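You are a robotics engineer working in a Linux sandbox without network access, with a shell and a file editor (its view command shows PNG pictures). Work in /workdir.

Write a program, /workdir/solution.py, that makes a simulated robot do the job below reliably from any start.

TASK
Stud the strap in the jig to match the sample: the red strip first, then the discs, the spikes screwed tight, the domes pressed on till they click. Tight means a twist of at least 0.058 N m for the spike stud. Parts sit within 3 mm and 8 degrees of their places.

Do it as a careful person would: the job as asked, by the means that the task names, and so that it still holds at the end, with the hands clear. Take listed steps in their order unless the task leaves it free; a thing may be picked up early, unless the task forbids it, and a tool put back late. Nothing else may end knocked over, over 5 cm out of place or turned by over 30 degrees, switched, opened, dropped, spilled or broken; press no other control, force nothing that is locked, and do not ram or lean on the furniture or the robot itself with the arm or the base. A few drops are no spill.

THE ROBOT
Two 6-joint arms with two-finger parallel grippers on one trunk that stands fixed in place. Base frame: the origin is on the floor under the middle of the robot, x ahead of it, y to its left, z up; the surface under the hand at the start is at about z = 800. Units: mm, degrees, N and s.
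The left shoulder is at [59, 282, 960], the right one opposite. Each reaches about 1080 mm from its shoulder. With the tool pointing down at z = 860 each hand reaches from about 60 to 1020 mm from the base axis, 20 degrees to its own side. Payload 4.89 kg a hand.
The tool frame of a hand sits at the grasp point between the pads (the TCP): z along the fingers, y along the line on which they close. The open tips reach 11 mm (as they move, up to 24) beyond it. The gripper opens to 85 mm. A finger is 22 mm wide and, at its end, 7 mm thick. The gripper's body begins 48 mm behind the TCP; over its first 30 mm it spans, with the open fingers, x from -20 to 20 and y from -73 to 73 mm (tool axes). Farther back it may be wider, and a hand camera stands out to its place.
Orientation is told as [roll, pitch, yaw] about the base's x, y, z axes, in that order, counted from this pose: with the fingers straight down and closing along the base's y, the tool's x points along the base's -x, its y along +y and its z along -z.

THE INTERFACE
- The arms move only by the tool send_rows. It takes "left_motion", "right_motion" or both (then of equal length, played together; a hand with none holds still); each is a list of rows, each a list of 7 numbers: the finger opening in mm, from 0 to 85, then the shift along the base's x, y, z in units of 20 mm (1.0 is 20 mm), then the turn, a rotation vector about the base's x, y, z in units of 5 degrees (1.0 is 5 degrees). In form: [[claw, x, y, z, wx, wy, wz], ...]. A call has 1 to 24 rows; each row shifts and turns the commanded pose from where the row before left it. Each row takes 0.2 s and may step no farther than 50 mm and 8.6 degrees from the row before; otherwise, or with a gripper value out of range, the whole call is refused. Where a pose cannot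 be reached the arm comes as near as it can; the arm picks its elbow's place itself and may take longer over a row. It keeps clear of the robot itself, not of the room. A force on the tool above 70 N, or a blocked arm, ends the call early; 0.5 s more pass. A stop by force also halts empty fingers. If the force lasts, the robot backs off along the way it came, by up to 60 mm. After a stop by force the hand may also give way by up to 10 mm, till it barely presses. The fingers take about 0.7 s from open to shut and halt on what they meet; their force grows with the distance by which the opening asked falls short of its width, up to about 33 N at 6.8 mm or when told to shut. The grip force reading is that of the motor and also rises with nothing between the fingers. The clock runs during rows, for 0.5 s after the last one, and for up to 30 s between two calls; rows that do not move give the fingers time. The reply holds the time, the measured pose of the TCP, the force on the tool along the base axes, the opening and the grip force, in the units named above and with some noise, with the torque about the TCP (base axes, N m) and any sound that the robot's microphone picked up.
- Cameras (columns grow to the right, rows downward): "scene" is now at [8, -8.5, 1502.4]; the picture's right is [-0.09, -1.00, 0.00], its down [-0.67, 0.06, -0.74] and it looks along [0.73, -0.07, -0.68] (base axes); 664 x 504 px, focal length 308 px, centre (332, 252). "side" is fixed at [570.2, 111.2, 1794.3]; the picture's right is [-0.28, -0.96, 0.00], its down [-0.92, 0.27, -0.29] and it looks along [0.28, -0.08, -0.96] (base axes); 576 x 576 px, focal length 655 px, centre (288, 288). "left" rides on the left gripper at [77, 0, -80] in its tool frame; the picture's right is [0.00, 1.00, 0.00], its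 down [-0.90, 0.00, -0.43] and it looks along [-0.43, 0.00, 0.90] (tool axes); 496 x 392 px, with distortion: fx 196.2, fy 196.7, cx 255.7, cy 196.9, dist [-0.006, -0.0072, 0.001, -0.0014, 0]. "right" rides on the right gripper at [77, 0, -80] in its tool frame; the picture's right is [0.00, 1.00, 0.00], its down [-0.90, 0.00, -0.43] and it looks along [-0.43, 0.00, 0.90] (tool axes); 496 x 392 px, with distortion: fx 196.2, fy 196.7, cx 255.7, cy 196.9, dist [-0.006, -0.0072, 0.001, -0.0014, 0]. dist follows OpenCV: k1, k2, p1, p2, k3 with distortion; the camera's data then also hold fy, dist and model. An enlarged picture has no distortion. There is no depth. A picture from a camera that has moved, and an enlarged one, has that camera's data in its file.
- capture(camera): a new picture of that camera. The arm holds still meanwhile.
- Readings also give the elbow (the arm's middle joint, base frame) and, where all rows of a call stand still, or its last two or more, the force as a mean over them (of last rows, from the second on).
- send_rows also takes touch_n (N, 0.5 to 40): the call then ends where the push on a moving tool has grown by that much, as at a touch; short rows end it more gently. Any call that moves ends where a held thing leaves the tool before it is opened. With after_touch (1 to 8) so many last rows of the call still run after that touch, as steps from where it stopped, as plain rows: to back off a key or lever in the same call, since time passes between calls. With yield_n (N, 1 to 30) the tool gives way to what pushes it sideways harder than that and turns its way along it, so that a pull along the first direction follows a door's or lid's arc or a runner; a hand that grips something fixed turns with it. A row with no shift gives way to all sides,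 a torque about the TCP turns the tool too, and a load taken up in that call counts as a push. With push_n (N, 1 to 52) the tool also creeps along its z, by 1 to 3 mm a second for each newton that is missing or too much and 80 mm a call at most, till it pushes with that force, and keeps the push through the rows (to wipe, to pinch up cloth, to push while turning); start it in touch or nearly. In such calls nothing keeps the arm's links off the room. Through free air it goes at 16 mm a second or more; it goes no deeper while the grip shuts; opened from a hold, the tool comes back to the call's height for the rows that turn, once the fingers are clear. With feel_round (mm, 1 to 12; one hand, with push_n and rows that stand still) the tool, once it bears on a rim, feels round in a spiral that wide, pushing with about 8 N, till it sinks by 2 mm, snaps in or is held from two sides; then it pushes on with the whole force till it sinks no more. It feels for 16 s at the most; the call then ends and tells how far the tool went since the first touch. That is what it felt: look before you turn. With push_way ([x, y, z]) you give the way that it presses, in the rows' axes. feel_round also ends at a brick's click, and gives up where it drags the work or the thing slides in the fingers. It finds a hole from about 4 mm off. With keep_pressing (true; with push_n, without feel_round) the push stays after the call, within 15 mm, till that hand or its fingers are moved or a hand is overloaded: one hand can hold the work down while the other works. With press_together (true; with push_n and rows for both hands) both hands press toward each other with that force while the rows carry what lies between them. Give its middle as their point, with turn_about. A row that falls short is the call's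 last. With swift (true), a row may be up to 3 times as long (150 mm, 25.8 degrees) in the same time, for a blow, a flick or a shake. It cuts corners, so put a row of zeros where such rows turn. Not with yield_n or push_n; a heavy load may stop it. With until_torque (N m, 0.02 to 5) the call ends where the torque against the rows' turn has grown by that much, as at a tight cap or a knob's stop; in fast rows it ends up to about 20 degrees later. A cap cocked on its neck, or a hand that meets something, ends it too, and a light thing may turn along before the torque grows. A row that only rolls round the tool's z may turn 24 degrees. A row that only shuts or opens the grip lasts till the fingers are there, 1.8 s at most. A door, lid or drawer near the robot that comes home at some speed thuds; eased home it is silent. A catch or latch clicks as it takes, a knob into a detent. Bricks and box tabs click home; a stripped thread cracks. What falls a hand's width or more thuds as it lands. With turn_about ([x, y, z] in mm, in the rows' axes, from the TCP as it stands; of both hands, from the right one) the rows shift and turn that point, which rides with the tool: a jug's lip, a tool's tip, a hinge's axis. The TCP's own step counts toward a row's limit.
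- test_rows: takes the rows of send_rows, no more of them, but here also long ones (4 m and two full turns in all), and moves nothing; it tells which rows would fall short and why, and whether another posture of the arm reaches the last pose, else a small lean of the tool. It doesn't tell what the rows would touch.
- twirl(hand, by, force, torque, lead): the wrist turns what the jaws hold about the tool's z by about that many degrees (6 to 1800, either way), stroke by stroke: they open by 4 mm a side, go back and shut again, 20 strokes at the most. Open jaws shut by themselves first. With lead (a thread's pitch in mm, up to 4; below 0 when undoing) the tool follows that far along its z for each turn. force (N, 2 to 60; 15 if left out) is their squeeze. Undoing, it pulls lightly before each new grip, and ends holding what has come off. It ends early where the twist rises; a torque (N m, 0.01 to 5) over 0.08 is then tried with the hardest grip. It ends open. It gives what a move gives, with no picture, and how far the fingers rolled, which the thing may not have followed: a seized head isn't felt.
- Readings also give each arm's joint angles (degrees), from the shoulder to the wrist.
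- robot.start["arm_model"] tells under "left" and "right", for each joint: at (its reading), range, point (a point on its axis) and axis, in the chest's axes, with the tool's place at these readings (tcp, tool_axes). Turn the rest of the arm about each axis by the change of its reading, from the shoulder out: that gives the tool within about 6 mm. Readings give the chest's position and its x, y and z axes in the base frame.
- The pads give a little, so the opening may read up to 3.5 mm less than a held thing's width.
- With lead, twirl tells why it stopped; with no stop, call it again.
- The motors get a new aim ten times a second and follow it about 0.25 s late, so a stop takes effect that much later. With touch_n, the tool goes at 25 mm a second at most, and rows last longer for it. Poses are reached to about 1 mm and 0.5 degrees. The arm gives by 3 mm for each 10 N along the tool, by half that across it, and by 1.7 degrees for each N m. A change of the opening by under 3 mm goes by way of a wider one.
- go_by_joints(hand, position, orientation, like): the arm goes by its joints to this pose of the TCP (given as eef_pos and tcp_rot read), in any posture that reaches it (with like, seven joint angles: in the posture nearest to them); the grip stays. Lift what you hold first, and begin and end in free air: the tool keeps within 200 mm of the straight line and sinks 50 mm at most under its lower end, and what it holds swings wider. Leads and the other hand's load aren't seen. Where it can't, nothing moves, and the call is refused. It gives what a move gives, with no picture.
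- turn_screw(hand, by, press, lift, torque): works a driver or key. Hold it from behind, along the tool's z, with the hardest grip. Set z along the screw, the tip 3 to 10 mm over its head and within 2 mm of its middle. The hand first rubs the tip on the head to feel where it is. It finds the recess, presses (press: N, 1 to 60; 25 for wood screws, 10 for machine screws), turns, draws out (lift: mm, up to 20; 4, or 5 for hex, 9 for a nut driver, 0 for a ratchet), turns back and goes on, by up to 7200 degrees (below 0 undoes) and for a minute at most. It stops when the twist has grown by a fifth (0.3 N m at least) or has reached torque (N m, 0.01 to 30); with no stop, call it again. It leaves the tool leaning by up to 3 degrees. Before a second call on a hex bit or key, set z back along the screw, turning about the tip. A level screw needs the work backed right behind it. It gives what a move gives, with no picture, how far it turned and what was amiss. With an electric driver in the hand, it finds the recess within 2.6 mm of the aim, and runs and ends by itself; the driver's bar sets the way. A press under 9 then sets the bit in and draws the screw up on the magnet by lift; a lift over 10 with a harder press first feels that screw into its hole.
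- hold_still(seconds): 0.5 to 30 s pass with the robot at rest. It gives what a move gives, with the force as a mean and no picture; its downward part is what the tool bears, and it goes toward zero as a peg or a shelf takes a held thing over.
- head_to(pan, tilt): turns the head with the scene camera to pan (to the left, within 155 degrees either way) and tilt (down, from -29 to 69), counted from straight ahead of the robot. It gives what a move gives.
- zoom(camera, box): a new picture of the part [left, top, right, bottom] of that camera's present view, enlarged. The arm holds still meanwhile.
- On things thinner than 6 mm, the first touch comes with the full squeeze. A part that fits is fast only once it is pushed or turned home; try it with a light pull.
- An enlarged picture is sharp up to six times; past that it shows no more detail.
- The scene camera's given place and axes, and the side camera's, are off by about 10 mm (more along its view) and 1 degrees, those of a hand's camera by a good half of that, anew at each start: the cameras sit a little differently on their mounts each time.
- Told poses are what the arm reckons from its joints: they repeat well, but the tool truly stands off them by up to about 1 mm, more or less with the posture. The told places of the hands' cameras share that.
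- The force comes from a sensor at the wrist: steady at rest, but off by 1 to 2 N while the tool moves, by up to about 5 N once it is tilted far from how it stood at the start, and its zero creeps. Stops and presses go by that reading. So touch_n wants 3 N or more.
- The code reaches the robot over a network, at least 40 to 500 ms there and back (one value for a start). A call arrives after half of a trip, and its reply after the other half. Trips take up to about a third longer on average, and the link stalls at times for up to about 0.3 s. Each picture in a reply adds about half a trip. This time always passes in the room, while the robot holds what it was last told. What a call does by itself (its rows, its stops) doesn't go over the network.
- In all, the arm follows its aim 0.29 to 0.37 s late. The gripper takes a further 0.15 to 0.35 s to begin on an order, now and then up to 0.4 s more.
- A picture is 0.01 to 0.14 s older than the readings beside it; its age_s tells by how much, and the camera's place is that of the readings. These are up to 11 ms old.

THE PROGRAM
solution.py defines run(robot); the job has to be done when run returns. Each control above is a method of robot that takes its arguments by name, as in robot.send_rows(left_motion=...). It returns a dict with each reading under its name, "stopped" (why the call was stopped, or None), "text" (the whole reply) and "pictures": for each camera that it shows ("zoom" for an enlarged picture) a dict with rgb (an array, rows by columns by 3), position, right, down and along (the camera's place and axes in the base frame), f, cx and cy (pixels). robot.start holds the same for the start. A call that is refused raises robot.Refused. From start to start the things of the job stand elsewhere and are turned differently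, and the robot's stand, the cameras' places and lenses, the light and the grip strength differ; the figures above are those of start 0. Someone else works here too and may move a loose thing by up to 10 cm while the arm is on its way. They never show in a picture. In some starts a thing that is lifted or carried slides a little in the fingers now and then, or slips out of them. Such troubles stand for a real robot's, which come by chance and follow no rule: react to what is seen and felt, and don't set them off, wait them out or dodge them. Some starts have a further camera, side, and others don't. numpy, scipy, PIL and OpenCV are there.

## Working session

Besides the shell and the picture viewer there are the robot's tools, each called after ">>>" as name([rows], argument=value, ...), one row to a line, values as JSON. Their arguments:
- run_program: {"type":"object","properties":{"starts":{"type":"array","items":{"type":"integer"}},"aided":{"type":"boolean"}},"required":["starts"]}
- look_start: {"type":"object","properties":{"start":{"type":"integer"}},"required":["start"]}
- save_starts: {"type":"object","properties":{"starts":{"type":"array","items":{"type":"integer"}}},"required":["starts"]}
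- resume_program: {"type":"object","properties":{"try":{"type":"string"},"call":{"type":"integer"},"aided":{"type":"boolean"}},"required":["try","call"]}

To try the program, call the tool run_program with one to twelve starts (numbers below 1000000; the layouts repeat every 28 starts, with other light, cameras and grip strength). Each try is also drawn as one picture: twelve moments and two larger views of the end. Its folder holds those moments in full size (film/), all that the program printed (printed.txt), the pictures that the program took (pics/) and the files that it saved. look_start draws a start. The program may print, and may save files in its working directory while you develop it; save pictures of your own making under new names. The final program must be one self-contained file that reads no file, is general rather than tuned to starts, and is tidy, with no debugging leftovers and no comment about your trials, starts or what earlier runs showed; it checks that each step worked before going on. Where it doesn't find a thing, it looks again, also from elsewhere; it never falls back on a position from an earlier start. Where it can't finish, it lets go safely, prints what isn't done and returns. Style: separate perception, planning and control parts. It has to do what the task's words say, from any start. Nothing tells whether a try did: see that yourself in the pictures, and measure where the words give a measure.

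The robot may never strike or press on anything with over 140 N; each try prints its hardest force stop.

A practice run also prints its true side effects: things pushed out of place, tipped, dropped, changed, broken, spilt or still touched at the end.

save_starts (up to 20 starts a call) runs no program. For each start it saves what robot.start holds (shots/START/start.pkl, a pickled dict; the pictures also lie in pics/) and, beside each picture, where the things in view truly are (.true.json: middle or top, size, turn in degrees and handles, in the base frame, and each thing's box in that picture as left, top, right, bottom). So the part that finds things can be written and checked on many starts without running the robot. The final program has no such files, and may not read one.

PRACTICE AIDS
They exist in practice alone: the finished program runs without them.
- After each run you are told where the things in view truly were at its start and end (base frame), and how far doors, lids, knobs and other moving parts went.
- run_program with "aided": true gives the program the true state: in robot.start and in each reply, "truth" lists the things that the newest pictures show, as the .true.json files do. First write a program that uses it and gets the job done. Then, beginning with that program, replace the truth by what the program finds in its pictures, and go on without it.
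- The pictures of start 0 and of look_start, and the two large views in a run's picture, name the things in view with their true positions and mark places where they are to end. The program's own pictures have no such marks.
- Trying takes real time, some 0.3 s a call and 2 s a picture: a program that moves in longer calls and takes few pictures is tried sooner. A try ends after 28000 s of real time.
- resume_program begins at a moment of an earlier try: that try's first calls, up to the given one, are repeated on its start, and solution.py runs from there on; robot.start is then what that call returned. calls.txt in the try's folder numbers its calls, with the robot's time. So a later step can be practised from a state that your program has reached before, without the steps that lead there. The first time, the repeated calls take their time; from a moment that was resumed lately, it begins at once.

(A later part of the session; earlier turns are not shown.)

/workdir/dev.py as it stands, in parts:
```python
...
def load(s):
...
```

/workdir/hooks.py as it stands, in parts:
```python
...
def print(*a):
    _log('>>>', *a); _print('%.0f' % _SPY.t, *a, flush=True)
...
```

```bash
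cd /workdir && grep -v '^$' runs/019_start5/log.txt | cut -c1-190 | head -230
```

```text
[  35|  54|c22]   seen [615.54  90.38 812.7 ] 90.06 felt 812.35
[  35|  54|c22]   mount 22 miss 0.15 0.24 [615.54  90.38 812.35] 90.06 true [615.0, 90.0, 817.0]
[  35|  54|c22] cal left [ 1.75 -4.32  9.3 ] [-0.24  0.1   0.13] board [615.54  90.38 808.35] herr 0.00
[  39|  66|c30]    read_sample 0.34 [-0.11 -0.07  0.73]
[  39|  66|c30] sample [615.54  90.38 808.35] ['brass', 'spike 0.38', 'dome 0.46', 'teal', 'spike 0.38', 'dome 0.41', 'teal', 'spike 0.39', 'dome 0.43', 'brass', 'spike 0.40']
[  39|  66|c30] search ['disc'] [230.   2.   8.] 1
[  51|  84|c42]   close left guess disc 0.48 t2 [260.  40.] -> disc teal 0.43 at [259.8  40.1  10.4] tilt 0 err [ 0.2  0.2 -0.3] true tilt 0
[  56|  91|c48]   close left guess disc 0.40 t7 [200. -35.] -> disc teal 0.43 at [199.8 -35.1  10.1] tilt 1 err [ 0.4  0.3 -0.5] true tilt 0
[  61|  99|c54]   close left guess disc 0.34 t6 [260. -35.] -> disc brass 0.34 at [259.9 -34.9  10.8] tilt 4 err [0.1 0.3 0.1] true tilt 0
[  66| 106|c60]   close left guess disc 0.29 t9 [200.  40.] -> disc brass 0.36 at [199.9  39.9  10.8] tilt 4 err [0.4 0.2 0.2] true tilt 0
[  96| 147|c79]   seen [615.02  89.92 812.35] 90.13 felt 812.61
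[  96| 147|c79]   mount 22 miss 0.12 0.20 [615.02  89.92 812.61] 90.13 true [615.0, 90.0, 817.0]
[  96| 147|c79] cal right [-0.92 -2.34 -2.7 ] [ 0.05 -0.08 -0.19] board [615.54  90.38 808.35] herr 0.26
[  96| 147|c79] search ['spike', 'dome'] [-250.  -30.    0.] 9
[ 109| 167|c91]   close right guess spike 0.31 t6 [-199.  -20.] -> spike 0.43 at [-198.4  -20.4   13. ] tilt 0 err [ 0.1 -0.  -0.6] true tilt 0
[ 139| 223|c115]   close right guess dome 0.30 t3 [-295.   94.] -> dome 0.40 at [-296.3   92.5    7. ] tilt 1 err [ 0.4 -0.  -0.6] true tilt 0
[ 152| 249|c127]   close right guess spike 0.30 t89 [-183.  -20.] -> None
[ 166| 272|c139]   close right guess dome 0.50 t0 [-375.   54.] -> dome 0.50 at [-374.7   54.2   -1.1] tilt 1 err [-0.2 -0.4 -0.7] true tilt 0
[ 179| 295|c151]   close right guess dome 0.29 t78 [-420. -190.] -> None
[ 202| 333|c169]   close right guess spike 0.27 t0 [-329.   58.] -> spike 0.36 at [-329.6   58.2    4.3] tilt 0 err [-0.3 -0.3 -0.3] true tilt 0
[ 207| 344|c175]   close right guess dome 0.25 t0 [-318.  -32.] -> dome 0.35 at [-318.1  -32.2   -1.5] tilt 3 err [ 0.1  0.4 -0.2] true tilt 0
[ 213| 353|c181]   close right guess spike 0.24 t89 [-192.  115.] -> None
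[ 218| 363|c187]   close right guess dome 0.24 t88 [-150.  -18.] -> None
[ 224| 372|c193]   close right guess spike 0.24 t90 [-311.  102.] -> None
[ 230| 382|c199]   close right guess spike 0.23 t105 [-311.  -99.] -> None
[ 236| 392|c205]   close right guess spike 0.23 t81 [-91. -75.] -> None
[ 241| 402|c211]   close right guess spike 0.23 t108 [-127.  -72.] -> None
[ 247| 411|c217]   close right guess spike 0.23 t96 [-310.  -83.] -> None
[ 253| 422|c223]   close right guess spike 0.22 t97 [-125.  -90.] -> None
[ 258| 432|c229]   close right guess dome 0.22 t90 [-150.   25.] -> None
[ 264| 443|c235]   close right guess spike 0.22 t89 [-80. -78.] -> dome 0.47 at [-68.5 -89.4  15.9] tilt 1 NO TRUTH
[ 270| 455|c241]   close right guess spike 0.22 t109 [-305. -188.] -> None
[ 275| 463|c247]   close right guess dome 0.22 t90 [-216. -126.] -> None
[ 280| 474|c253]   close right guess spike 0.21 t97 [-227. -147.] -> spike 0.42 at [-227.1 -148.1   -3.7] tilt 107 err [-0.1 -0.6 -0.4] true tilt 107
[ 286| 484|c259]   close right guess spike 0.21 t92 [-118. -115.] -> None
[ 292| 495|c265]   close right guess spike 0.21 t90 [-310.   -9.] -> None
[ 298| 506|c271]   close right guess spike 0.21 t98 [-100.  115.] -> None
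[ 304| 517|c277]   close right guess spike 0.21 t106 [-102. -124.] -> None
[ 309| 526|c283]   close right guess spike 0.21 t109 [ -89. -104.] -> None
[ 314| 537|c289]   close right guess spike 0.21 t105 [-147.  -99.] -> None
[ 320| 547|c295]   close right guess spike 0.20 t97 [-88. 115.] -> None
[ 325| 557|c301]   close right guess spike 0.20 t87 [-237.   47.] -> None
[ 331| 568|c307]   close right guess spike 0.20 t94 [-190. -155.] -> None
[ 337| 578|c313]   close right guess spike 0.20 t103 [-202.  116.] -> None
[ 343| 587|c319]   close right guess spike 0.19 t78 [-196.    2.] -> None
[ 348| 596|c325]   close right guess dome 0.19 t102 [-284.  -21.] -> None
[ 354| 606|c331]   close right guess spike 0.19 t85 [-330. -147.] -> None
[ 360| 615|c337]   close right guess spike 0.19 t92 [-139.  115.] -> None
[ 366| 623|c343]   close right guess spike 0.19 t80 [-261.  116.] -> None
[ 371| 633|c349]   close right guess spike 0.19 t88 [-310.  -19.] -> dome 0.39 at [-318.2  -32.    -1.8] tilt 0 err [-0.1  0.2 -0.5] true tilt 0
[ 377| 641|c355]   close right guess spike 0.19 t83 [-105.   35.] -> None
[ 383| 650|c361]   close right guess spike 0.19 t96 [-311.   41.] -> None
[ 388| 660|c367]   close right guess spike 0.19 t91 [-410.  135.] -> None
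[ 395| 670|c373]   close right guess spike 0.19 t102 [-116.  -91.] -> None
[ 400| 679|c379]   close right guess dome 0.19 t86 [-231. -126.] -> None
[ 406| 688|c385]   close right guess spike 0.19 t94 [-412.  -25.] -> None
[ 412| 696|c391]   close right guess spike 0.18 t108 [-310.   84.] -> dome 0.41 at [-296.5   92.7    7.1] tilt 2 err [ 0.1 -0.2 -0.6] true tilt 0
[ 418| 706|c397]   close right guess spike 0.18 t84 [-291. -155.] -> None
[ 423| 713|c403]   close right guess spike 0.18 t99 [-309.  -39.] -> dome 0.39 at [-318.3  -32.1   -1.8] tilt 1 err [-0.   0.1 -0.4] true tilt 0
[ 429| 721|c409]   close right guess spike 0.18 t100 [-158. -146.] -> None
[ 435| 730|c415]   close right guess spike 0.18 t86 [-156.  115.] -> None
[ 442| 738|c421]   close right guess dome 0.18 t81 [-394.  -27.] -> None
[ 447| 745|c427]   close right guess spike 0.18 t89 [-416.  -15.] -> None
[ 452| 753|c433]   close right guess spike 0.18 t91 [-311.   71.] -> None
[ 458| 761|c439]   close right guess spike 0.18 t82 [-128.   35.] -> None
[ 464| 770|c445]   close right guess spike 0.18 t91 [-290.  116.] -> None
[ 470| 778|c451]   close right guess spike 0.18 t79 [-310. -141.] -> None
[ 475| 785|c457]   close right guess dome 0.18 t91 [-264. -126.] -> None
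[ 480| 793|c463]   close right guess spike 0.18 t90 [-107.  -74.] -> None
[ 486| 800|c469]   close right guess spike 0.18 t88 [-234.  116.] -> spike 0.36 at [-230.3  109.7   13. ] tilt 0 err [ 0.1 -0.1 -0.6] true tilt 0
[ 503| 820|c481]    locate_row 0.42 [-0.02 -0.03 -0.04]
[ 503| 820|c481] row left [615.52  90.35 808.35] 90.11
[ 508| 829|c490]   close left guess strip 0.50 t0 [17. 83.] -> strip 0.38 at [14.8 79.9  9. ] tilt 0 err [ 0.6 15.  -0.6] true tilt 0
[ 508| 829|c490] take left strip lean -0 head -90 x 0.0 hold 2.8
[ 515| 838|c495]   load 0.36 d [0.91 0.31 0.06] [-7.2  0.3  0.1] true (array([  0.1, -15. ,   0.3]), 0, -90.0) g30.0/31 F[ 0.5 -0.1  1.1]
[ 517| 841|c496]   taken g30.0/31 F[ 0.6  0.5 -0.3] [ 0.7   0.   21.84]
[ 520| 845|c498]   load 0.18 d [-2.39  0.2   0.03] [-5.9 -1.7 -0.1] true (array([ -0.2, -14.8,   0.1]), 0, -90.0) g30.0/31 F[ 0.2  0.4 -0.1]
[ 520| 845|c498] >>> setback: the strip slid in the fingers
[ 521| 848|c499] put down [ 0. 80.] head -90 tilt 0 fall 1.7
[ 537| 869|c515]    locate_row 0.41 [ 0.02 -0.08  0.  ]
[ 537| 869|c515] row left [615.54  90.26 808.35] 90.08
[ 542| 877|c524]   close left guess strip 1.00 t0 [ 0. 80.] -> strip 0.38 at [-0.4 79.4  9.4] tilt 0 err [ 1.1 15.8 -0.3] true tilt 0
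[ 542| 878|c524] take left strip lean -0 head -90 x 0.0 hold 2.9
[ 550| 885|c530]   load 0.36 d [0.77 0.37 0.06] [-7.2  0.2  0.1] true (array([ -0.2, -15.8,   0.2]), 0, -90.0) g30.0/31 F[1.  0.5 0.8]
[ 552| 887|c531]   taken g30.0/31 F[0.1 0.9 0. ] [ 0.13  0.   21.06]
[ 554| 890|c533]   load 0.23 d [-3.32  0.54 -0.01] [-4.8 -1.6 -0. ] true (array([ -0.1, -14.8,   0.7]), 0, -90.0) g30.0/31 F[ 0.7  0.1 -0.2]
[ 554| 890|c533] >>> setback: the strip slid in the fingers
[ 556| 892|c534] put down [ 0. 80.] head -90 tilt 0 fall 2.5
[ 569| 912|c548]    locate_row 0.37 [-0.01 -0.01  0.17]
[ 569| 912|c548] row left [615.53  90.26 808.35] 90.13
[ 574| 921|c557]   close left guess strip 1.00 t0 [ 0. 80.] -> strip 0.39 at [-9.8 78.9  9.6] tilt 0 err [ 0.7  5.3 -0.1] true tilt 0
[ 574| 921|c557] take left strip lean -0 head -90 x 0.0 hold 2.9
[ 581| 929|c562]   load 0.55 d [-4.84  0.69  0.18] [-1.   0.2  0.1] true (array([-0.5, -5.2,  0.9]), 0, -90.0) g30.0/31 F[0.9 0.3 0.9]
[ 583| 932|c563]   taken g30.0/30 F[0.5 0.5 0. ] [-0.    0.   21.38]
[ 585| 937|c565]   load 0.43 d [-5.48  0.39  0.19] [-0.3  0.1  0.1] true (array([-0. , -5.6,  0.7]), 0, -90.0) g30.0/30 F[ 0.1 -0.1  0.4]
[ 588| 942|c567]   down at -0.0 off [ 0.47  0.21 12.28] [ 0.1  0.  -0.1] lean 0.1 g30.0/31 F[0.2 0.6 0.9]
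[ 588| 942|c567]   fast False
[ 591| 947|c570]   load 0.38 d [-5.44  0.66  0.2 ] [-1.5  0.1  0. ] true (array([-0.3, -5.4,  0.2]), 1, -90.0) g30.0/31 F[0.7 0.7 0.3]
[ 594| 951|c572]   down at -0.0 off [-0.43  0.11 12.48] [ 0.1  0.  -0.1] lean 0.1 g30.0/31 F[0.5 0.1 0.6]
[ 594| 951|c572]   fast False
[ 597| 955|c575]   load 0.41 d [-5.06  0.48  0.24] [-2.   0.2 -0. ] true (array([ 0.1, -5.2,  0.7]), 0, -90.0) g30.0/31 F[0.9 0.  0.5]
[ 600| 960|c577]   down at -0.0 off [ 0.47 -0.09 12.28] [ 0.1  0.  -0.1] lean 0.1 g30.0/31 F[1.  0.5 1.5]
[ 600| 960|c577]   fast False
[ 601| 963|c578] >>> setback: the strip would not go on its post
[ 603| 965|c579] put down [ 0. 80.] head -90 tilt 0 fall 2.1
[ 616| 987|c593]    locate_row 0.40 [ 0.06  0.03 -0.01]
[ 616| 987|c593] row left [615.6   90.28 808.35] 90.08
[ 621| 996|c602]   close left guess strip 1.00 t0 [-0. 80.] -> strip 0.62 at [-5.9 79.6  9.5] tilt 0 err [ 1.   0.2 -0.2] true tilt 0
[ 621| 996|c602] take left strip lean -0 head -90 x 0.0 hold 2.8
[ 628|1004|c607]   load 0.56 d [0.08 0.52 0.08] [0.  0.1 0. ] true (array([ 0.1, -0.2,  1.2]), 0, -90.0) g30.0/31 F[0.7 0.5 0.7]
[ 630|1007|c608]   taken g30.0/30 F[0.7 0.6 0. ] [-0.25  0.   21.39]
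[ 632|1013|c610]   load 0.40 d [-0.21  0.77  0.05] [0.1 0.  0.1] true (array([ 0.3, -0.1,  0.5]), 0, -90.0) g30.0/31 F[0.6 0.2 0.5]
[ 637|1021|c612]   down at -0.0 off [ 0.1  -0.56  2.46] [ 0.1 -0.1 -0.1] lean 0.1 g30.0/31 F[1.  0.2 0.8]
[ 637|1021|c612]   fast True
[ 644|1032|c621]   inspect strip 0.39 at [-0.3 -0.6  5.2] tilt 0 err [ 0.2 -0.  -0.5] true tilt 0 off [ 0.56 -0.29 -0.31] tilt 0.0
[ 652|1042|c627]   close left guess disc 0.43 t0 [260.  40.] -> disc teal 0.43 at [260.   39.8  10.1] tilt 0 err [ 0.4  0.3 -0.6] true tilt 0
[ 652|1042|c627] take left disc lean -0 head 0 x -0.0 hold 2.8
[ 659|1051|c632]   load 0.41 d [ 0.07 -0.02  0.  ] [-0.4  0.3  0. ] true (array([-0.4, -0.5,  0.6]), 1, 90.0) g24.0/31 F[0.5 0.6 0.8]
[ 661|1053|c633]   taken g24.0/31 F[ 0.3  0.6 -0.2] [-0.22 -0.   21.56]
[ 668|1064|c639]    locate_post 0.42 [-0.08 -0.04 -0.1 ]
[ 668|1064|c639]   strap [615.0, 90.0, 817.0] board [615.52  90.24]
[ 670|1068|c641]   load 0.44 d [ 0.32 -0.1   0.01] [-0.6  0.2  0. ] true (array([-0.8, -0.7,  0.6]), 1, 75.0) g24.0/31 F[0.6 0.3 0.6]
[ 676|1076|c645]   down at 34.0 off [ 0.25 -0.27  2.7 ] [ 0.2  0.2 -0.1] lean 0.3 g24.0/30 F[0.6 0.6 1.1]
[ 676|1076|c645]   fast True
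[ 684|1086|c652]   inspect disc 0.33 at [34.3 -0.2  9. ] tilt 1 err [ 0.7  0.6 -0.7] true tilt 0 off [0.26 0.33 0.  ] tilt 0.8
[ 690|1095|c658]   close left guess disc 0.34 t4 [260. -35.] -> disc brass 0.34 at [260.  -35.1  11. ] tilt 5 err [0.2 0.3 0.3] true tilt 0
[ 690|1095|c658] take left disc lean -0 head 90 x -0.0 hold 3.0
[ 699|1103|c664]   load 0.34 d [ 1.06 -0.66  0.01] [0.3 3.1 0. ] true (array([ 0.2, -0.3, -0.3]), 1, 90.0) g24.0/31 F[0.6 0.5 0.9]
[ 700|1105|c665]   taken g24.0/31 F[0.5 0.6 0.6] [-0.38 -0.   21.58]
[ 706|1114|c671]    locate_post 0.39 [ 0.18  0.01 -0.18]
[ 706|1114|c671]   strap [615.0, 90.0, 817.0] board [615.7   90.25]
[ 709|1118|c673]   load 0.39 d [ 0.5  -0.22  0.02] [0.6 3.2 0. ] true (array([ 0.4, -0.6, -0.4]), 1, -15.0) g24.0/30 F[0.7 0.6 0.6]
[ 713|1124|c675]   down at 102.0 off [ 0.43 -0.02  2.67] [-0.  -0.1 -0.2] lean 0.2 g24.0/31 F[0.5 0.1 2.2]
[ 713|1124|c675]   fast True
[ 720|1134|c682]   inspect disc 0.22 at [102.5   0.    9.4] tilt 3 err [-0.5  0.8 -0.3] true tilt 0 off [-0.1   0.48  0.37] tilt 2.5
[ 726|1141|c688]   close left guess disc 0.43 t1 [200. -35.] -> disc teal 0.41 at [200.  -34.9  10.1] tilt 0 err [ 0.3  0.3 -0.6] true tilt 0
[ 726|1141|c688] take left disc lean -0 head 0 x -0.0 hold 2.8
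[ 734|1148|c693]   load 0.40 d [-0.13 -0.34  0.  ] [0.8 0.6 0. ] true (array([-0.3,  0. ,  0.6]), 1, 90.0) g24.0/31 F[1.  0.4 1.2]
[ 735|1150|c694]   taken g24.0/31 F[0.6 0.2 0.1] [ 0.24  0.   21.38]
[ 742|1160|c700]    locate_post 0.45 [-0.    0.12 -0.03]
[ 742|1160|c700]   strap [615.0, 90.0, 817.0] board [615.7   90.37]
[ 744|1163|c702]   load 0.43 d [-0.15 -0.27  0.01] [1.1 0.4 0. ] true (array([-0.8, -0.5,  0.6]), 1, 75.0) g24.0/31 F[1.2 0.  0.5]
[ 748|1169|c704]   down at -34.0 off [-0.1  -0.17  2.87] [ 0.2 -0.1  0.3] lean 0.4 g24.0/31 F[1.2 0.6 1.1]
[ 748|1169|c704]   fast True
[ 756|1180|c711]   inspect disc 0.36 at [-33.7  -0.3   9.1] tilt 1 err [ 1.   0.6 -0.6] true tilt 0 off [0.3  0.24 0.08] tilt 0.7
[ 762|1189|c717]   close left guess disc 0.36 t4 [200.  40.] -> disc brass 0.37 at [200.   40.1  10.8] tilt 4 err [0.3 0.3 0.2] true tilt 0
[ 762|1189|c717] take left disc lean -0 head 45 x -0.0 hold 3.0
[ 768|1196|c722]   load 0.33 d [ 0.87 -0.41  0.01] [0.8 1.  0. ] true (array([-0.5, -0.1, -0.2]), 2, 90.0) g23.2/30 F[0.9 0.2 0.7]
[ 770|1199|c723]   taken g23.2/31 F[1.1 0.1 0.1] [ 0.21  0.   21.72]
[ 776|1211|c729]    locate_post 0.42 [ 0.03 -0.18 -0.33]
[ 776|1211|c729]   strap [615.0, 90.0, 817.0] board [615.73  90.19]
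[ 779|1215|c731]   load 0.37 d [ 0.43 -0.08  0.02] [ 1.5  2.6 -0. ] true (array([ 0.1, -0.1, -0.5]), 2, 30.0) g23.2/31 F[1.1 0.5 0.8]
[ 784|1224|c734]   down at -102.0 off [ 0.07 -0.22  2.53] [0.  0.  0.1] lean 0.2 g23.2/31 F[0.8 0.8 0.9]
[ 784|1224|c734]   fast True
[ 793|1235|c741]   inspect disc 0.22 at [-102.5   -0.3    8.6] tilt 4 err [ 0.1  0.7 -1.1] true tilt 0 off [ 0.15 -0.42 -0.44] tilt 4.4
[ 805|1249|c748]   close right guess spike 0.43 t0 [-198.  -20.] -> spike 0.44 at [-198.3  -20.    13. ] tilt 0 err [ 0.  -0.1 -0.6] true tilt 0
[ 805|1249|c748] take right spike lean -0 head 15 x -0.0 hold 2.0
[ 813|1257|c753]   load 0.35 d [ 0.3  -0.11  0.03] [ 0.2 -3.5 -0. ] true (array([0. , 0.3, 0.6]), 1, -119.0) g12.4/31 F[-0.2 -0.4 -0.9]
[ 815|1259|c754]   taken g12.4/31 F[-0.7  1.4 -2.1] [ 0.37  0.   26.77]
[ 820|1271|c760]    locate_post 0.29 [-0.75 -0.43 -0.02]
[ 820|1271|c760]   strap [615.0, 90.0, 817.0] board [614.98  89.75]
[ 825|1280|c762]   load 0.39 d [-0.27  0.15  0.02] [-0.6  0.9  0.1] true (array([-0.5, -0.6,  1.1]), 1, 56.0) g12.4/31 F[-1.   0.7 -1.1]
[ 828|1289|c764]   down at -102.0 off [0.53 0.01 3.82] [ 0.  -0.1  0. ] lean 0.0 g12.4/31 F[-1.   0.7 -0.4]
[ 835|1327|c767]   stroke False roll 165 twist 0.03 [614.8  -12.4  849.04] g12.4/13 F[-1.2  0.1 -1.3]
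[ 838|1342|c770]   tug True g12.4/13 F[-1.5  0.5 -2.7]
[ 850|1382|c774]   stroke False roll 165 twist 0.02 [615.   -12.1  848.74] g12.0/13 F[-1.1 -0.4 -1.1]
[ 858|1400|c778]   stroke True roll -121 twist 0.05 [614.9  -12.4  848.94] g12.0/13 F[-1.5  0.3 -0.4]
[ 875|1445|c789]   tighten -0.024 roll -99 g12.4/30 F[-0.9  0.9 -1.4]
[ 883|1475|c793]   stroke False roll 165 twist 0.04 [614.8  -12.3  847.74] g12.4/15 F[-1.1  0.2 -1.2]
[ 896|1522|c798]   stroke False roll 165 twist 0.01 [616.2  -12.   846.34] g12.4/14 F[-2.   3.2 -1.1]
[ 908|1562|c803]   stroke True roll 46 twist 0.03 [615.1  -11.8  846.54] g12.4/13 F[-1.5  0.4 -0.6]
[ 925|1622|c813]   tighten -0.010 roll -99 g12.4/31 F[-1.   0.2 -1.2]
[ 942|1676|c823]   tighten -0.008 roll -99 g12.0/31 F[-1.1  0.  -1.5]
[ 958|1739|c833]   tighten 0.004 roll -99 g12.0/30 F[-1.2 -0.2 -0.7]
[ 974|1801|c843]   tighten -0.016 roll -99 g12.0/31 F[-1.3  0.  -1.6]
[ 990|1856|c853]   tighten 0.004 roll -99 g12.4/31 F[-0.7 -0.2 -1.5]
[1006|1898|c863]   tighten 0.013 roll -99 g12.4/30 F[-1.2  0.4 -2. ]
[1023|1944|c873]   tighten -0.026 roll -99 g12.0/31 F[-2.   0.2 -0.6]
[1023|1944|c873]   fast True
[1031|1954|c880]   inspect spike 0.44 at [-101.8    0.5   24.5] tilt 0 err [-0.3 -0.1 -0.2] true tilt 0 off [-0.5   0.14  0.49] tilt 0.2
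[1037|1962|c886]   close right guess spike 0.36 t0 [-230.  109.] -> spike 0.34 at [-229.7  109.    13. ] tilt 0 err [ 0.3 -0.1 -0.6] true tilt 0
[1037|1962|c886] take right spike lean -0 head 15 x -0.0 hold 2.0
[1045|1970|c891]   load 0.42 d [ 0.5  -0.41  0.  ] [-0.8  0.1  0. ] true (array([-0.4,  0.2,  0.6]), 0, -177.0) g12.0/30 F[-0.7  0.6 -1.3]
[1047|1973|c892]   taken g12.0/30 F[-1.6  0.2 -1.6] [ 0.45  0.   25.66]
[1053|1984|c898]    locate_post 0.36 [0.09 0.08 0.08]
[1053|1984|c898]   strap [615.0, 90.0, 817.0] board [615.07  89.83]
[1057|1991|c900]   load 0.36 d [0.66 0.03 0.03] [-0.3 -0.6 -0.1] true (array([ 0.4, -0.5,  0.3]), 0, 3.0) g12.0/31 F[-2.1  0.5 -0.8]
[1060|1998|c902]   down at -34.0 off [ 0.22 -0.11  4.13] [ 0.  -0.1  0.2] lean 0.0 g12.0/31 F[-1.3  0.2 -0.4]
[1065|2021|c905]   stroke True roll 8 twist 0.02 [615.5   55.7  848.74] g12.0/13 F[-1.6  1.  -0.7]
[1068|2035|c908]   tug True g12.0/13 F[-1.2  0.5 -2.1]
[1078|2062|c912]   stroke False roll 165 twist 0.01 [615.4   55.8  848.74] g12.4/13 F[-1.7  0.7 -1.4]
[1087|2077|c917]   stroke True roll -122 twist 0.03 [615.1   55.7  847.94] g12.4/13 F[-1.6 -0.1 -1.2]
[1104|2117|c928]   tighten 0.003 roll -99 g12.0/31 F[-1.8  0.  -1.3]
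[1112|2143|c932]   stroke False roll 165 twist 0.02 [615.4   55.4  846.04] g12.4/15 F[-1.   0.  -1.4]
[1125|2173|c937]   stroke False roll 165 twist 0.01 [615.4   55.5  845.44] g12.4/13 F[-1.7  0.  -1.9]
[1136|2208|c941]   stroke False roll 165 twist 0.03 [615.3   55.4  845.14] g12.0/12 F[-1.4 -0.1 -2.5]
[1146|2248|c945]   stroke False roll 165 twist 0.02 [615.3   55.6  845.44] g12.0/13 F[-1.1  0.1 -1.4]
[1165|2302|c955]   tighten -0.005 roll -99 g12.4/30 F[-1.3  0.6 -2.2]
[1183|2357|c967]   tighten 0.001 roll -99 g12.4/31 F[-1.1  0.3 -1.5]
[1199|2403|c977]   tighten 0.010 roll -99 g12.4/30 F[-1.6 -0.5 -1.8]
[1217|2447|c987]   tighten -0.006 roll -123 g12.4/31 F[-1.8  0.3 -1.4]
[1228|2475|c997]   tighten -0.000 roll -161 g12.0/31 F[-1.8  0.  -1.9]
[1240|2499|c1007]   tighten -0.006 roll -162 g12.0/31 F[-0.8 -0.1 -2. ]
[1240|2499|c1007]   fast True
[1251|2510|c1014]   inspect spike 0.42 at [-34.8  -0.2  24. ] tilt 0 err [ 0.4  0.  -0.7] true tilt 0 off [ 0.19 -0.83 -0.03] tilt 0.3
[1257|2516|c1020]   close right guess spike 0.36 t0 [-329.   58.] -> spike 0.39 at [-329.1   57.7    4.3] tilt 0 err [-0.2 -0.3 -0.3] true tilt 0
[1257|2516|c1020] take right spike lean -0 head 75 x -0.0 hold 2.0
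[1266|2525|c1026]   load 0.33 d [ 0.13 -0.42  0.  ] [-0.1  0.2 -0.1] true (array([-0.2,  0.2,  0.3]), 0, -9.0) g12.4/30 F[-1.2 -0.3 -0.8]
[1268|2527|c1027]   taken g12.4/31 F[-0.6  0.2 -1.7] [ 0.38 -0.   25.56]
[1275|2538|c1033]    locate_post 0.38 [ 0.07 -0.72 -0.07]
[1275|2538|c1033]   strap [615.0, 89.0, 817.0] board [615.14  89.11]
[1283|2548|c1036]   load 0.37 d [ 0.13 -0.14  0.  ] [-0.  -0.2 -0.2] true (array([ 0.2, -0.6,  0.7]), 0, 115.0) g12.4/30 F[-0.9  0.2 -1.4]
[1286|2556|c1038]   down at 34.0 off [0.27 0.21 4.03] [-0.  -0.2 -0.1] lean 0.0 g12.4/31 F[-0.6 -0.5 -0.5]
[1292|2576|c1041]   stroke True roll -21 twist 0.02 [614.9  123.2  848.54] g12.4/13 F[-1.1  0.5 -0.9]
[1295|2587|c1044]   tug True g12.4/14 F[-1.6 -0.6 -2.7]
[1305|2617|c1048]   stroke False roll 165 twist 0.02 [614.7  123.5  848.44] g12.4/13 F[-0.8  0.  -1.1]
[1314|2631|c1053]   stroke True roll -148 twist 0.06 [615.   123.2  846.84] g12.0/13 F[-1.5  0.8 -0.8]
[1329|2670|c1063]   tighten -0.007 roll -99 g12.4/31 F[-0.5 -0.2 -1.3]
[1337|2692|c1067]   stroke False roll 165 twist 0.01 [614.8  123.4  846.54] g12.4/14 F[-0.2  0.1 -2.4]
[1350|2728|c1072]   stroke False roll 165 twist 0.02 [615.2  123.2  845.14] g12.4/15 F[-1.   0.2 -1.4]
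[1361|2768|c1076]   stroke True roll 123 twist 0.03 [615.2  123.6  845.44] g12.4/14 F[-0.9 -1.3 -2.1]
[1379|2828|c1086]   tighten -0.021 roll -99 g12.4/32 F[-0.6  0.2 -1.9]
[1395|2881|c1096]   tighten -0.014 roll -99 g12.4/30 F[-0.4 -0.4 -1.6]
[1412|2938|c1107]   tighten 0.000 roll -99 g12.4/31 F[-0.9  3.4 -1.3]
[1431|3004|c1119]   tighten 0.005 roll -99 g12.4/31 F[-1.7 -0.8 -1.1]
[1447|3068|c1129]   tighten 0.017 roll -99 g12.4/31 F[-0.9 -0.1 -1.4]
[1464|3131|c1139]   tighten -0.003 roll -99 g12.4/31 F[-0.5 -0.6 -1.1]
[1480|3191|c1149]   tighten -0.014 roll -99 g12.4/31 F[ 0.1  0.4 -1.1]
[1480|3191|c1149]   fast True
[1488|3204|c1156]   inspect spike 0.36 at [34.5 -0.2 23.9] tilt 1 err [ 0.3 -0.4 -0.7] true tilt 0 off [-0.01  0.49 -0.09] tilt 0.8
```

```bash
cd /workdir && grep -v '^$' runs/019_start5/log.txt | cut -c1-170 | sed -n 256,300p; ls runs/019_start5 runs/018_start5; tail -20 runs/019_start5/printed.txt; sed -n 945,960p runs/019_start5/calls.txt | cut -c1-260
```

```text
[1677|3711|c1274]   tighten 0.006 roll -99 g12.4/31 F[0.4 1.1 0.2]
[1688|3749|c1280]   stroke True roll 96 twist 0.03 [615.3 191.9 844.7] g12.0/15 F[ 1.1  0.8 -0.2]
[1706|3803|c1290]   tighten -0.007 roll -99 g12.4/31 F[0.6 1.3 0.2]
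[1723|3869|c1301]   tighten -0.003 roll -99 g12.4/31 F[ 0.1  1.4 -0.3]
[1740|3935|c1312]   tighten 0.009 roll -99 g12.4/31 F[0.7 1.7 0. ]
[1756|3999|c1322]   tighten 0.004 roll -99 g12.4/31 F[0.4 1.  0.2]
[1772|4059|c1332]   tighten 0.001 roll -99 g12.4/31 F[0.3 1.1 0.5]
[1788|4117|c1342]   tighten -0.023 roll -99 g12.4/31 F[ 0.3  1.2 -0.3]
[1788|4117|c1342]   fast True
[1797|4130|c1349]   inspect spike 0.41 at [102.   -0.4  25.7] tilt 1 err [ 0.   0.7 -0.9] true tilt 0 off [0.27 0.03 1.72] tilt 0.6
[1810|4149|c1356]   close right guess dome 0.50 t1 [-374.   55.] -> dome 0.50 at [-374.1   54.7   -1. ] tilt 0 err [-0.4 -0.4 -0.6] true tilt 0
[1810|4149|c1356] take right dome lean -0 head 0 x 0.0 hold 1.8
[1817|4160|c1361]   load 0.48 d [-0.18 -0.56  0.  ] [-0.2  0.4 -0.1] true (array([ 0.4, -0.7,  0.5]), 1, -120.0) g14.4/31 F[-0.9 -0.7  0.5]
[1819|4163|c1362]   taken g14.4/31 F[-1.   0.1 -1. ] [-0.39 -0.   26.2 ]
[1826|4178|c1368]    locate_post 0.32 [-0.18 -0.34 -0.37]
[1826|4178|c1368]   strap [616.0, 89.0, 817.0] board [615.61  89.37]
[1828|4183|c1370]   load 0.36 d [ 0.18 -0.16  0.  ] [-0.3  0.2 -0.1] true (array([-0.1,  0. ,  0.3]), 1, -74.0) g14.4/31 F[-0.8 -0.2  0. ]
[1832|4196|c1372]       ! stopped in row 11 (right hand): the force on the tool changed by as much as was asked; the commanded pose now lies on the row's line, as far alo
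[1832|4196|c1372]   down at -68.0 off [ 0.15 -0.21  0.49] [-0.1  0.1 -0.2] lean 0.3 g14.4/31 F[-0.5 -0.2 -0.6]
[1838|4219|c1375]   tug False g14.4/31 F[-1.1 -0.9  0.2]
[1843|4248|c1378]   tug False g14.4/31 F[-2.8 -0.3  8.6]
[1843|4248|c1378]   fast False
[1844|4256|c1379]       !  pop
[1850|4267|c1385]    locate_post 0.35 [-0.43 -1.01 -0.09]
[1850|4267|c1385]   strap [615.0, 89.0, 817.0] board [615.18  88.36]
[1853|4272|c1387]   load 0.44 d [-1.   -0.53  0.01] [-0.2  5.9 -0.2] true (array([ 0.1, -0.7,  2.3]), 0, -75.0) g14.4/31 F[-1.1 -0.5 -1.1]
[1853|4272|c1387] >>> setback: the dome slid in the fingers
[1855|4275|c1388] put down [-45.  60.] head 30 tilt 0 fall -1.9
[1872|4306|c1400]   close right guess dome 0.40 t1 [-294.   92.] -> dome 0.47 at [-295.1   92.5    6.9] tilt 0 err [ 0.1  0.2 -0.8] true tilt 0
[1872|4307|c1400] take right dome lean -0 head 15 x 0.0 hold 1.8
[1882|4317|c1407]   load 0.41 d [-0.45 -0.31  0.  ] [-0.1  0.8 -0.1] true (array([-0.1,  0.1,  0.8]), 0, -171.0) g14.4/31 F[-1.7 -0.5  0.9]
[1884|4319|c1408]   taken g14.4/31 F[-1.  -0.7 -0.7] [ 0.22  0.   25.56]
[1891|4332|c1414]    locate_post 0.35 [ 0.12  0.23 -0.07]
[1891|4332|c1414]   strap [615.0, 89.0, 817.0] board [615.3  88.6]
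[1894|4339|c1416]   load 0.31 d [ 0.16 -0.18  0.  ] [-0.1  0.6 -0.1] true (array([ 0.3, -0.2,  0.4]), 0, -141.0) g14.4/31 F[-1.  -0.4 -0.3]
[1898|4352|c1418]       ! stopped in row 11 (right hand): the force on the tool changed by as much as was asked; the commanded pose now lies on the row's line, as far alo
[1898|4352|c1418]   down at -68.0 off [-0.17  0.24  0.13] [ 0.2 -0.1  0.1] lean 0.3 g14.4/30 F[-0.9  0.9 -1.5]
[1904|4380|c1421]   tug False g14.4/31 F[-0.8 -0.3  0.6]
[1909|4411|c1424]   tug False g14.4/31 F[-3.   1.2  8.9]
[1909|4411|c1424]   fast False
[1910|4418|c1425]       !  pop
[1916|4429|c1431]    locate_post 0.32 [ 0.22 -0.43 -0.15]
[1916|4429|c1431]   strap [615.0, 88.0, 817.0] board [615.52  88.17]
[1919|4435|c1433]   load 0.36 d [-0.88 -0.32  0.01] [-0.1  5.8 -0.1] true (array([-0. ,  0.1,  1.2]), 1, -143.0) g14.4/30 F[-1.  -0.3  1. ]
[1919|4435|c1433] >>> setback: the dome slid in the fingers
runs/018_start5:
calls.txt
film
film.png
log.txt
pics
printed.txt
rec.pkl
solution.py

runs/019_start5:
calls.txt
film
film.png
log.txt
pics
printed.txt
rec.pkl
solution.py
2263 setback: the dome slid in the fingers
2330 setback: the dome slid in the fingers
2395 setback: the dome slid in the fingers
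2463 setback: the dome slid in the fingers
2554 setback: the dome slid in the fingers
2622 setback: the dome slid in the fingers
2730 setback: the dome slid in the fingers
2832 setback: the dome would not go on its post
2920 setback: the dome slid in the fingers
2984 setback: the dome slid in the fingers
3019 setback: the dome slid in the fingers
3086 setback: the dome slid in the fingers
3163 setback: the dome slid in the fingers
3271 setback: the dome would not go on its post
3310 setback: the dome slid in the fingers
3417 setback: the dome would not go on its post
3480 setback: the dome slid in the fingers
3545 setback: the dome slid in the fingers
3655 not done: tightening a spike, tightening a spike, tightening a spike, tightening a spike
3661 end 720 pictures
945 1146.5 s send_rows
946 1147.9 s send_rows
947 1151.6 s send_rows
948 1152.8 s send_rows
949 1153.9 s send_rows
950 1155.0 s send_rows
951 1156.4 s send_rows
952 1161.5 s send_rows
953 1162.7 s send_rows
954 1163.8 s send_rows
955 1164.9 s send_rows
956 1166.1 s send_rows
957 1167.4 s send_rows
958 1168.5 s send_rows
959 1169.7 s send_rows
960 1170.8 s send_rows
```

```bash
cd /workdir && cat runs/019_*/log.txt runs/018_*/log.txt | grep ' ! ' | sed 's/^.*\] *! //; s/[0-9]\+/N/g' | sed 's/\(.\{70\}\).*\(.\{30\}\)$/\1 ... \2/' | sort | uniq -c | sort -rn | head -20; grep -h -B1 -A1 'snap\|click' runs/019_start{9,22,25,2,3}/log.txt | sed 's/stopped in row.*asked;.*\(.\{12\}\)$/ TOUCH \1/' | cut -c1-160 | head -60
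```

```text
    117  pop
    101 stopped in row N (left hand): the force on the tool changed by as much ... far along as the tool got snap
     25  snap
     11 stopped in row N (left hand): the held thing left the tool; the comman ...  pose is now the measured one 
      4 stopped in row N (right hand): the force on the tool changed by as muc ... far along as the tool got snap
      1 stopped in row N (right hand): the held thing left the tool; the comma ...  pose is now the measured one 
[2992|5863|c2019]   load 0.35 d [-0.39 -0.76  0.01] [ 0.2 -1.   0. ] true (array([ 0.2, -0.2, -0.2]), 2, 49.0) g13.9/37 F[-0.5  0.1  0.4]
[2997|5876|c2022]       !  TOUCH ool got snap
[2997|5876|c2022]   down at -68.0 off [0.18 0.83 0.37] [-0.1  0.1 -0.2] lean 1.3 g13.9/37 F[ 0.6  0.9 -0.2]
--
[3059|6016|c2064]   load 0.34 d [ 0.31 -0.82  0.  ] [ 0.2 -0.1  0. ] true (array([ 0.5,  0.7, -0.4]), 1, -154.0) g13.9/37 F[ 0.1 -0.4  1.2]
[3063|6026|c2066]       !  TOUCH ool got snap
[3063|6026|c2066]   down at -68.0 off [0.25 0.37 0.39] [ 0.   0.  -0.1] lean 0.9 g13.9/37 F[ 0.  -0.5  0.7]
--
[3111|6136|c2101]   load 0.33 d [ 0.08 -0.73  0.01] [-0.1 -1.3  0. ] true (array([ 0.6,  0.3, -0.9]), 0, 42.0) g14.4/37 F[ 0.2 -0.1  1.6]
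[3115|6145|c2103]       !  TOUCH ool got snap
[3115|6145|c2103]   down at -0.0 off [-0.51  0.24  0.68] [ 0.3  0.2 -0.1] lean 0.1 g14.4/37 F[0.1 1.  0.8]
--
[3159|6237|c2138]   load 0.36 d [ 0.11 -0.54  0.  ] [0.1 0.  0. ] true (array([-0. ,  0.1, -0. ]), 0, 25.0) g13.9/36 F[-0.8  0.1  1.4]
[3163|6249|c2140]       !  TOUCH ool got snap
[3163|6249|c2140]   down at 68.0 off [0.24 0.41 0.14] [0.2 0.2 0. ] lean 10.4 g13.9/37 F[0.7 1.2 0.6]
--
[3189|6337|c2157]   down at 68.0 off [0.27 0.23 1.04] [-0.  -0.   0.2] lean 10.4 g13.9/37 F[-0.5  1.4  2.2]
[3191|6345|c2158]       !  snap
[3194|6359|c2160]   tug False g13.9/37 F[-0.9  3.2  2.7]
--
[3210|6409|c2172]   load 0.37 d [-0.73 -0.27  0.  ] [0.  0.5 0. ] true (array([ 0.3, -0.1, -0. ]), 0, 27.0) g13.9/37 F[-0.5 -0.3  1.4]
[3215|6418|c2174]       !  TOUCH ool got snap
[3215|6418|c2174]   down at 68.0 off [ 0.03  0.56 -0.26] [0.1 0.  0.2] lean 10.4 g13.9/37 F[-1.6  1.3  0.6]
--
[3271|6543|c2209]   load 0.29 d [0.49 0.73 0.01] [ 0.3 -1.2 -0.1] true (array([-0.4,  0.1, -0.4]), 1, 124.0) g14.4/37 F[ 1.1 -0.3  1.7]
[3274|6550|c2210]       !  TOUCH ool got snap
[3274|6550|c2210]   down at 68.0 off [0.2  0.37 0.41] [-0.1 -0.1  0.2] lean 6.4 g14.4/36 F[1.2 0.2 0.5]
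--
[3296|6606|c2225]   load 0.29 d [0.48 0.02 0.01] [ 0.1 -1.1 -0. ] true (array([-0. , -0. , -0.6]), 1, 123.0) g14.4/38 F[ 0.8 -0.1  1.2]
[3302|6618|c2229]       !  TOUCH ool got snap
[3302|6618|c2229]   down at 68.0 off [-0.16 -0.15  0.21] [ 0.2  0.  -0. ] lean 6.4 g14.4/37 F[1.1 0.2 0.4]
--
[1800|4063|c1269]   load 0.32 d [ 0.44 -0.2   0.01] [ 0.1 -1.1 -0.1] true (array([-0.1, -0.7, -1.3]), 2, 9.0) g14.0/43 F[ 0.6 -0.8  0.5]
[1804|4073|c1271]       !  TOUCH ool got snap
[1804|4073|c1271]   down at -68.0 off [ 0.4  -0.04  0.47] [0.1 0.2 0.2] lean 1.2 g14.0/43 F[ 0.5 -0.8  0.8]
--
[1826|4147|c1286]   load 0.31 d [ 0.34 -0.1   0.  ] [-0.  -0.  -0.1] true (array([-0.4, -0.2, -0.8]), 0, 10.0) g14.0/43 F[ 0.6 -0.4  0.8]
[1830|4159|c1288]       !  TOUCH ool got snap
[1830|4159|c1288]   down at -68.0 off [ 0.22 -0.21  0.57] [-0.1  0.2  0.1] lean 1.2 g14.0/43 F[ 0.2 -0.3 -0.7]
--
[1853|4234|c1303]   load 0.32 d [ 0.22 -0.1   0.  ] [ 0.2  0.6 -0.1] true (array([ 0.3, -0.5, -1. ]), 0, 11.0) g14.0/43 F[ 0.4 -0.5  1.1]
[1856|4245|c1305]       !  TOUCH ool got snap
[1856|4245|c1305]   down at -68.0 off [ 0.07 -0.26  0.37] [0.1 0.  0.2] lean 1.2 g14.0/43 F[ 0.2 -0.9  1.3]
--
[1906|4362|c1339]   load 0.32 d [-0.5  -0.09  0.  ] [-0.   0.2  0.1] true (array([ 0.2, -0.5, -0.2]), 1, 137.0) g14.0/43 F[ 0.2 -1.   0.9]
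[1910|4371|c1341]       !  TOUCH ool got snap
[1910|4371|c1341]   down at -68.0 off [ 0.18 -0.17  0.43] [ 0.  -0.1 -0.2] lean 1.0 g14.0/43 F[ 0.  -0.1  0.8]
--
[1930|4431|c1356]   load 0.28 d [-0.29 -0.19  0.  ] [-0.1  0.7  0.1] true (array([ 0.1, -0.7, -0.6]), 0, 137.0) g14.0/43 F[ 0.1 -0.9  1.3]
[1934|4440|c1358]       !  TOUCH ool got snap
[1934|4440|c1358]   down at -68.0 off [0.24 0.07 0.43] [-0.1  0.2  0.2] lean 1.0 g14.0/43 F[-0.2 -0.6  0.1]
--
[1978|4535|c1393]   load 0.31 d [0.08 0.02 0.  ] [0.1 0.6 0. ] true (array([ 0.1, -0.2, -1.2]), 1, 27.0) g14.0/43 F[ 0.4 -1.3  0.8]
[1981|4544|c1395]       !  TOUCH ool got snap
[1981|4544|c1395]   down at -0.0 off [-0.27 -0.14  0.37] [ 0.1  0.1 -0.2] lean 0.7 g14.0/42 F[0.2 0.1 0.8]
--
[2002|4606|c1410]   load 0.32 d [-0.31 -0.16  0.  ] [-0.  1. -0.] true (array([ 0.4, -1.1, -0.9]), 0, 27.0) g14.0/43 F[ 0.2 -1.5  1.5]
[2007|4617|c1413]       !  TOUCH ool got snap
[2007|4617|c1413]   down at -0.0 off [0.   0.2  0.37] [ 0.1 -0.1  0.2] lean 0.7 g14.0/43 F[ 0.  -1.7 -0.5]
--
```

```bash
cd /workdir && cat > t20.py <<'EOF'
import pickle,glob,numpy as np
for run in sorted(glob.glob('runs/01[789]_*')):
    try: R=pickle.load(open(run+'/rec.pkl','rb'))
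    except Exception as e: continue
    last={};out=[]
    for i,r in enumerate(R):
        for t in r['truth']:
            n=t['name'];c=np.array(t['centre'],float)
            if n in last and np.hypot(*(c-last[n][0])[:2])>8 and i<45: out.append((i,last[n][1],n[:22],last[n][0].round().tolist(),c.round().tolist()))
            last[n]=(c,i)
    print(run,len(R),[t['name'] for t in R[0]['truth']] if run.endswith('019_start5') else '')
    for o in out[:3]: print('    ',o)
EOF
python3 t20.py 2>&1 | cut -c1-900 | head -90
```

```text
runs/017_start3 11 
     (0, 0, 'teal concho disc', [575.0, 350.0, 819.0], [650.0, 290.0, 819.0])
     (0, 0, 'brass concho disc', [575.0, 290.0, 819.0], [650.0, 350.0, 819.0])
     (0, 0, 'spike stud', [686.0, -128.0, 822.0], [692.0, -180.0, 822.0])
runs/017_start8 92 
     (0, 0, 'teal concho disc', [875.0, -200.0, 819.0], [800.0, -140.0, 819.0])
     (0, 0, 'brass concho disc', [875.0, -140.0, 819.0], [800.0, -200.0, 819.0])
     (0, 0, 'spike stud', [806.0, 234.0, 822.0], [801.0, 333.0, 822.0])
runs/018_start1 13 
     (0, 0, 'teal concho disc', [925.0, -350.0, 819.0], [850.0, -290.0, 819.0])
     (0, 0, 'brass concho disc', [925.0, -290.0, 819.0], [850.0, -350.0, 819.0])
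     (0, 0, 'spike stud', [831.0, 152.0, 822.0], [939.0, 239.0, 813.0])
runs/018_start11 13 
     (0, 0, 'teal concho disc', [925.0, -200.0, 819.0], [850.0, -140.0, 819.0])
     (0, 0, 'brass concho disc', [925.0, -140.0, 819.0], [850.0, -200.0, 819.0])
     (0, 0, 'spike stud', [906.0, 233.0, 822.0], [798.0, 395.0, 805.0])
runs/018_start13 13 
     (0, 0, 'teal concho disc', [575.0, 350.0, 819.0], [650.0, 290.0, 819.0])
     (0, 0, 'brass concho disc', [575.0, 290.0, 819.0], [650.0, 350.0, 819.0])
     (0, 0, 'spike stud', [613.0, -73.0, 822.0], [555.0, -214.0, 822.0])
runs/018_start15 13 
     (0, 0, 'teal concho disc', [875.0, -300.0, 819.0], [800.0, -240.0, 819.0])
     (0, 0, 'brass concho disc', [875.0, -240.0, 819.0], [800.0, -300.0, 819.0])
     (0, 0, 'spike stud', [844.0, 320.0, 814.0], [910.0, 123.0, 822.0])
runs/018_start17 13 
     (0, 0, 'teal concho disc', [525.0, 300.0, 819.0], [600.0, 240.0, 819.0])
     (0, 0, 'brass concho disc', [525.0, 240.0, 819.0], [600.0, 300.0, 819.0])
     (0, 0, 'spike stud', [543.0, -254.0, 822.0], [510.0, -288.0, 806.0])
runs/018_start19 13 
     (0, 0, 'teal concho disc', [875.0, -200.0, 819.0], [800.0, -140.0, 819.0])
     (0, 0, 'brass concho disc', [875.0, -140.0, 819.0], [800.0, -200.0, 819.0])
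     (0, 0, 'spike stud', [882.0, 228.0, 822.0], [674.0, 339.0, 813.0])
runs/018_start22 13 
     (0, 0, 'teal concho disc', [875.0, -250.0, 819.0], [800.0, -190.0, 819.0])
     (0, 0, 'brass concho disc', [875.0, -190.0, 819.0], [800.0, -250.0, 819.0])
     (0, 0, 'spike stud', [831.0, 224.0, 822.0], [791.0, 182.0, 822.0])
runs/018_start26 13 
     (0, 0, 'teal concho disc', [875.0, -350.0, 819.0], [800.0, -290.0, 819.0])
     (0, 0, 'brass concho disc', [875.0, -290.0, 819.0], [800.0, -350.0, 819.0])
     (0, 0, 'spike stud', [878.0, 207.0, 822.0], [847.0, 128.0, 822.0])
runs/018_start3 16 
     (0, 0, 'teal concho disc', [575.0, 350.0, 819.0], [650.0, 290.0, 819.0])
     (0, 0, 'brass concho disc', [575.0, 290.0, 819.0], [650.0, 350.0, 819.0])
     (0, 0, 'spike stud', [686.0, -128.0, 822.0], [692.0, -180.0, 822.0])
runs/018_start5 19 
     (0, 0, 'teal concho disc', [575.0, 350.0, 819.0], [650.0, 290.0, 819.0])
     (0, 0, 'brass concho disc', [575.0, 290.0, 819.0], [650.0, 350.0, 819.0])
     (0, 0, 'spike stud', [764.0, -136.0, 805.0], [558.0, -239.0, 813.0])
runs/018_start7 13 
     (0, 0, 'teal concho disc', [875.0, -300.0, 819.0], [800.0, -240.0, 819.0])
     (0, 0, 'brass concho disc', [875.0, -240.0, 819.0], [800.0, -300.0, 819.0])
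     (0, 0, 'spike stud', [845.0, 301.0, 805.0], [686.0, 222.0, 805.0])
runs/018_start9 13 
     (0, 0, 'teal concho disc', [875.0, -300.0, 819.0], [800.0, -240.0, 819.0])
     (0, 0, 'brass concho disc', [875.0, -240.0, 819.0], [800.0, -300.0, 819.0])
     (0, 0, 'spike stud', [942.0, 197.0, 822.0], [920.0, 165.0, 822.0])
runs/019_start1 61 
     (0, 0, 'teal concho disc', [925.0, -350.0, 819.0], [850.0, -290.0, 819.0])
     (0, 0, 'brass concho disc', [925.0, -290.0, 819.0], [850.0, -350.0, 819.0])
     (0, 0, 'spike stud', [831.0, 152.0, 822.0], [939.0, 239.0, 813.0])
runs/019_start11 454 
     (0, 0, 'teal concho disc', [925.0, -200.0, 819.0], [850.0, -140.0, 819.0])
     (0, 0, 'brass concho disc', [925.0, -140.0, 819.0], [850.0, -200.0, 819.0])
     (0, 0, 'spike stud', [906.0, 233.0, 822.0], [798.0, 395.0, 805.0])
runs/019_start17 51 
     (0, 0, 'teal concho disc', [525.0, 300.0, 819.0], [600.0, 240.0, 819.0])
     (0, 0, 'brass concho disc', [525.0, 240.0, 819.0], [600.0, 300.0, 819.0])
     (0, 0, 'spike stud', [543.0, -254.0, 822.0], [510.0, -288.0, 806.0])
runs/019_start2 1249 
     (0, 0, 'teal concho disc', [525.0, 300.0, 819.0], [600.0, 240.0, 819.0])
     (0, 0, 'brass concho disc', [525.0, 240.0, 819.0], [600.0, 300.0, 819.0])
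     (0, 0, 'spike stud', [610.0, -189.0, 822.0], [713.0, -243.0, 805.0])
runs/019_start22 102 
     (0, 0, 'teal concho disc', [875.0, -250.0, 819.0], [800.0, -190.0, 819.0])
     (0, 0, 'brass concho disc', [875.0, -190.0, 819.0], [800.0, -250.0, 819.0])
     (0, 0, 'spike stud', [831.0, 224.0, 822.0], [791.0, 182.0, 822.0])
runs/019_start23 57 
     (0, 0, 'teal concho disc', [575.0, 350.0, 819.0], [650.0, 290.0, 819.0])
     (0, 0, 'brass concho disc', [575.0, 290.0, 819.0], [650.0, 350.0, 819.0])
     (0, 0, 'spike stud', [507.0, -68.0, 822.0], [515.0, -168.0, 822.0])
runs/019_start25 256 
     (0, 0, 'teal concho disc', [875.0, -250.0, 819.0], [800.0, -190.0, 819.0])
     (0, 0, 'brass concho disc', [875.0, -190.0, 819.0], [800.0, -250.0, 819.0])
     (0, 0, 'spike stud', [929.0, 399.0, 814.0], [841.0, 345.0, 806.0])
runs/019_start3 1880 
     (0, 0, 'teal concho disc', [575.0, 350.0, 819.0], [650.0, 290.0, 819.0])
     (0, 0, 'brass concho disc', [575.0, 290.0, 819.0], [650.0, 350.0, 819.0])
     (0, 0, 'spike stud', [686.0, -128.0, 822.0], [692.0, -180.0, 822.0])
runs/019_start4 116 
     (0, 0, 'teal concho disc', [875.0, -400.0, 819.0], [800.0, -340.0, 819.0])
```

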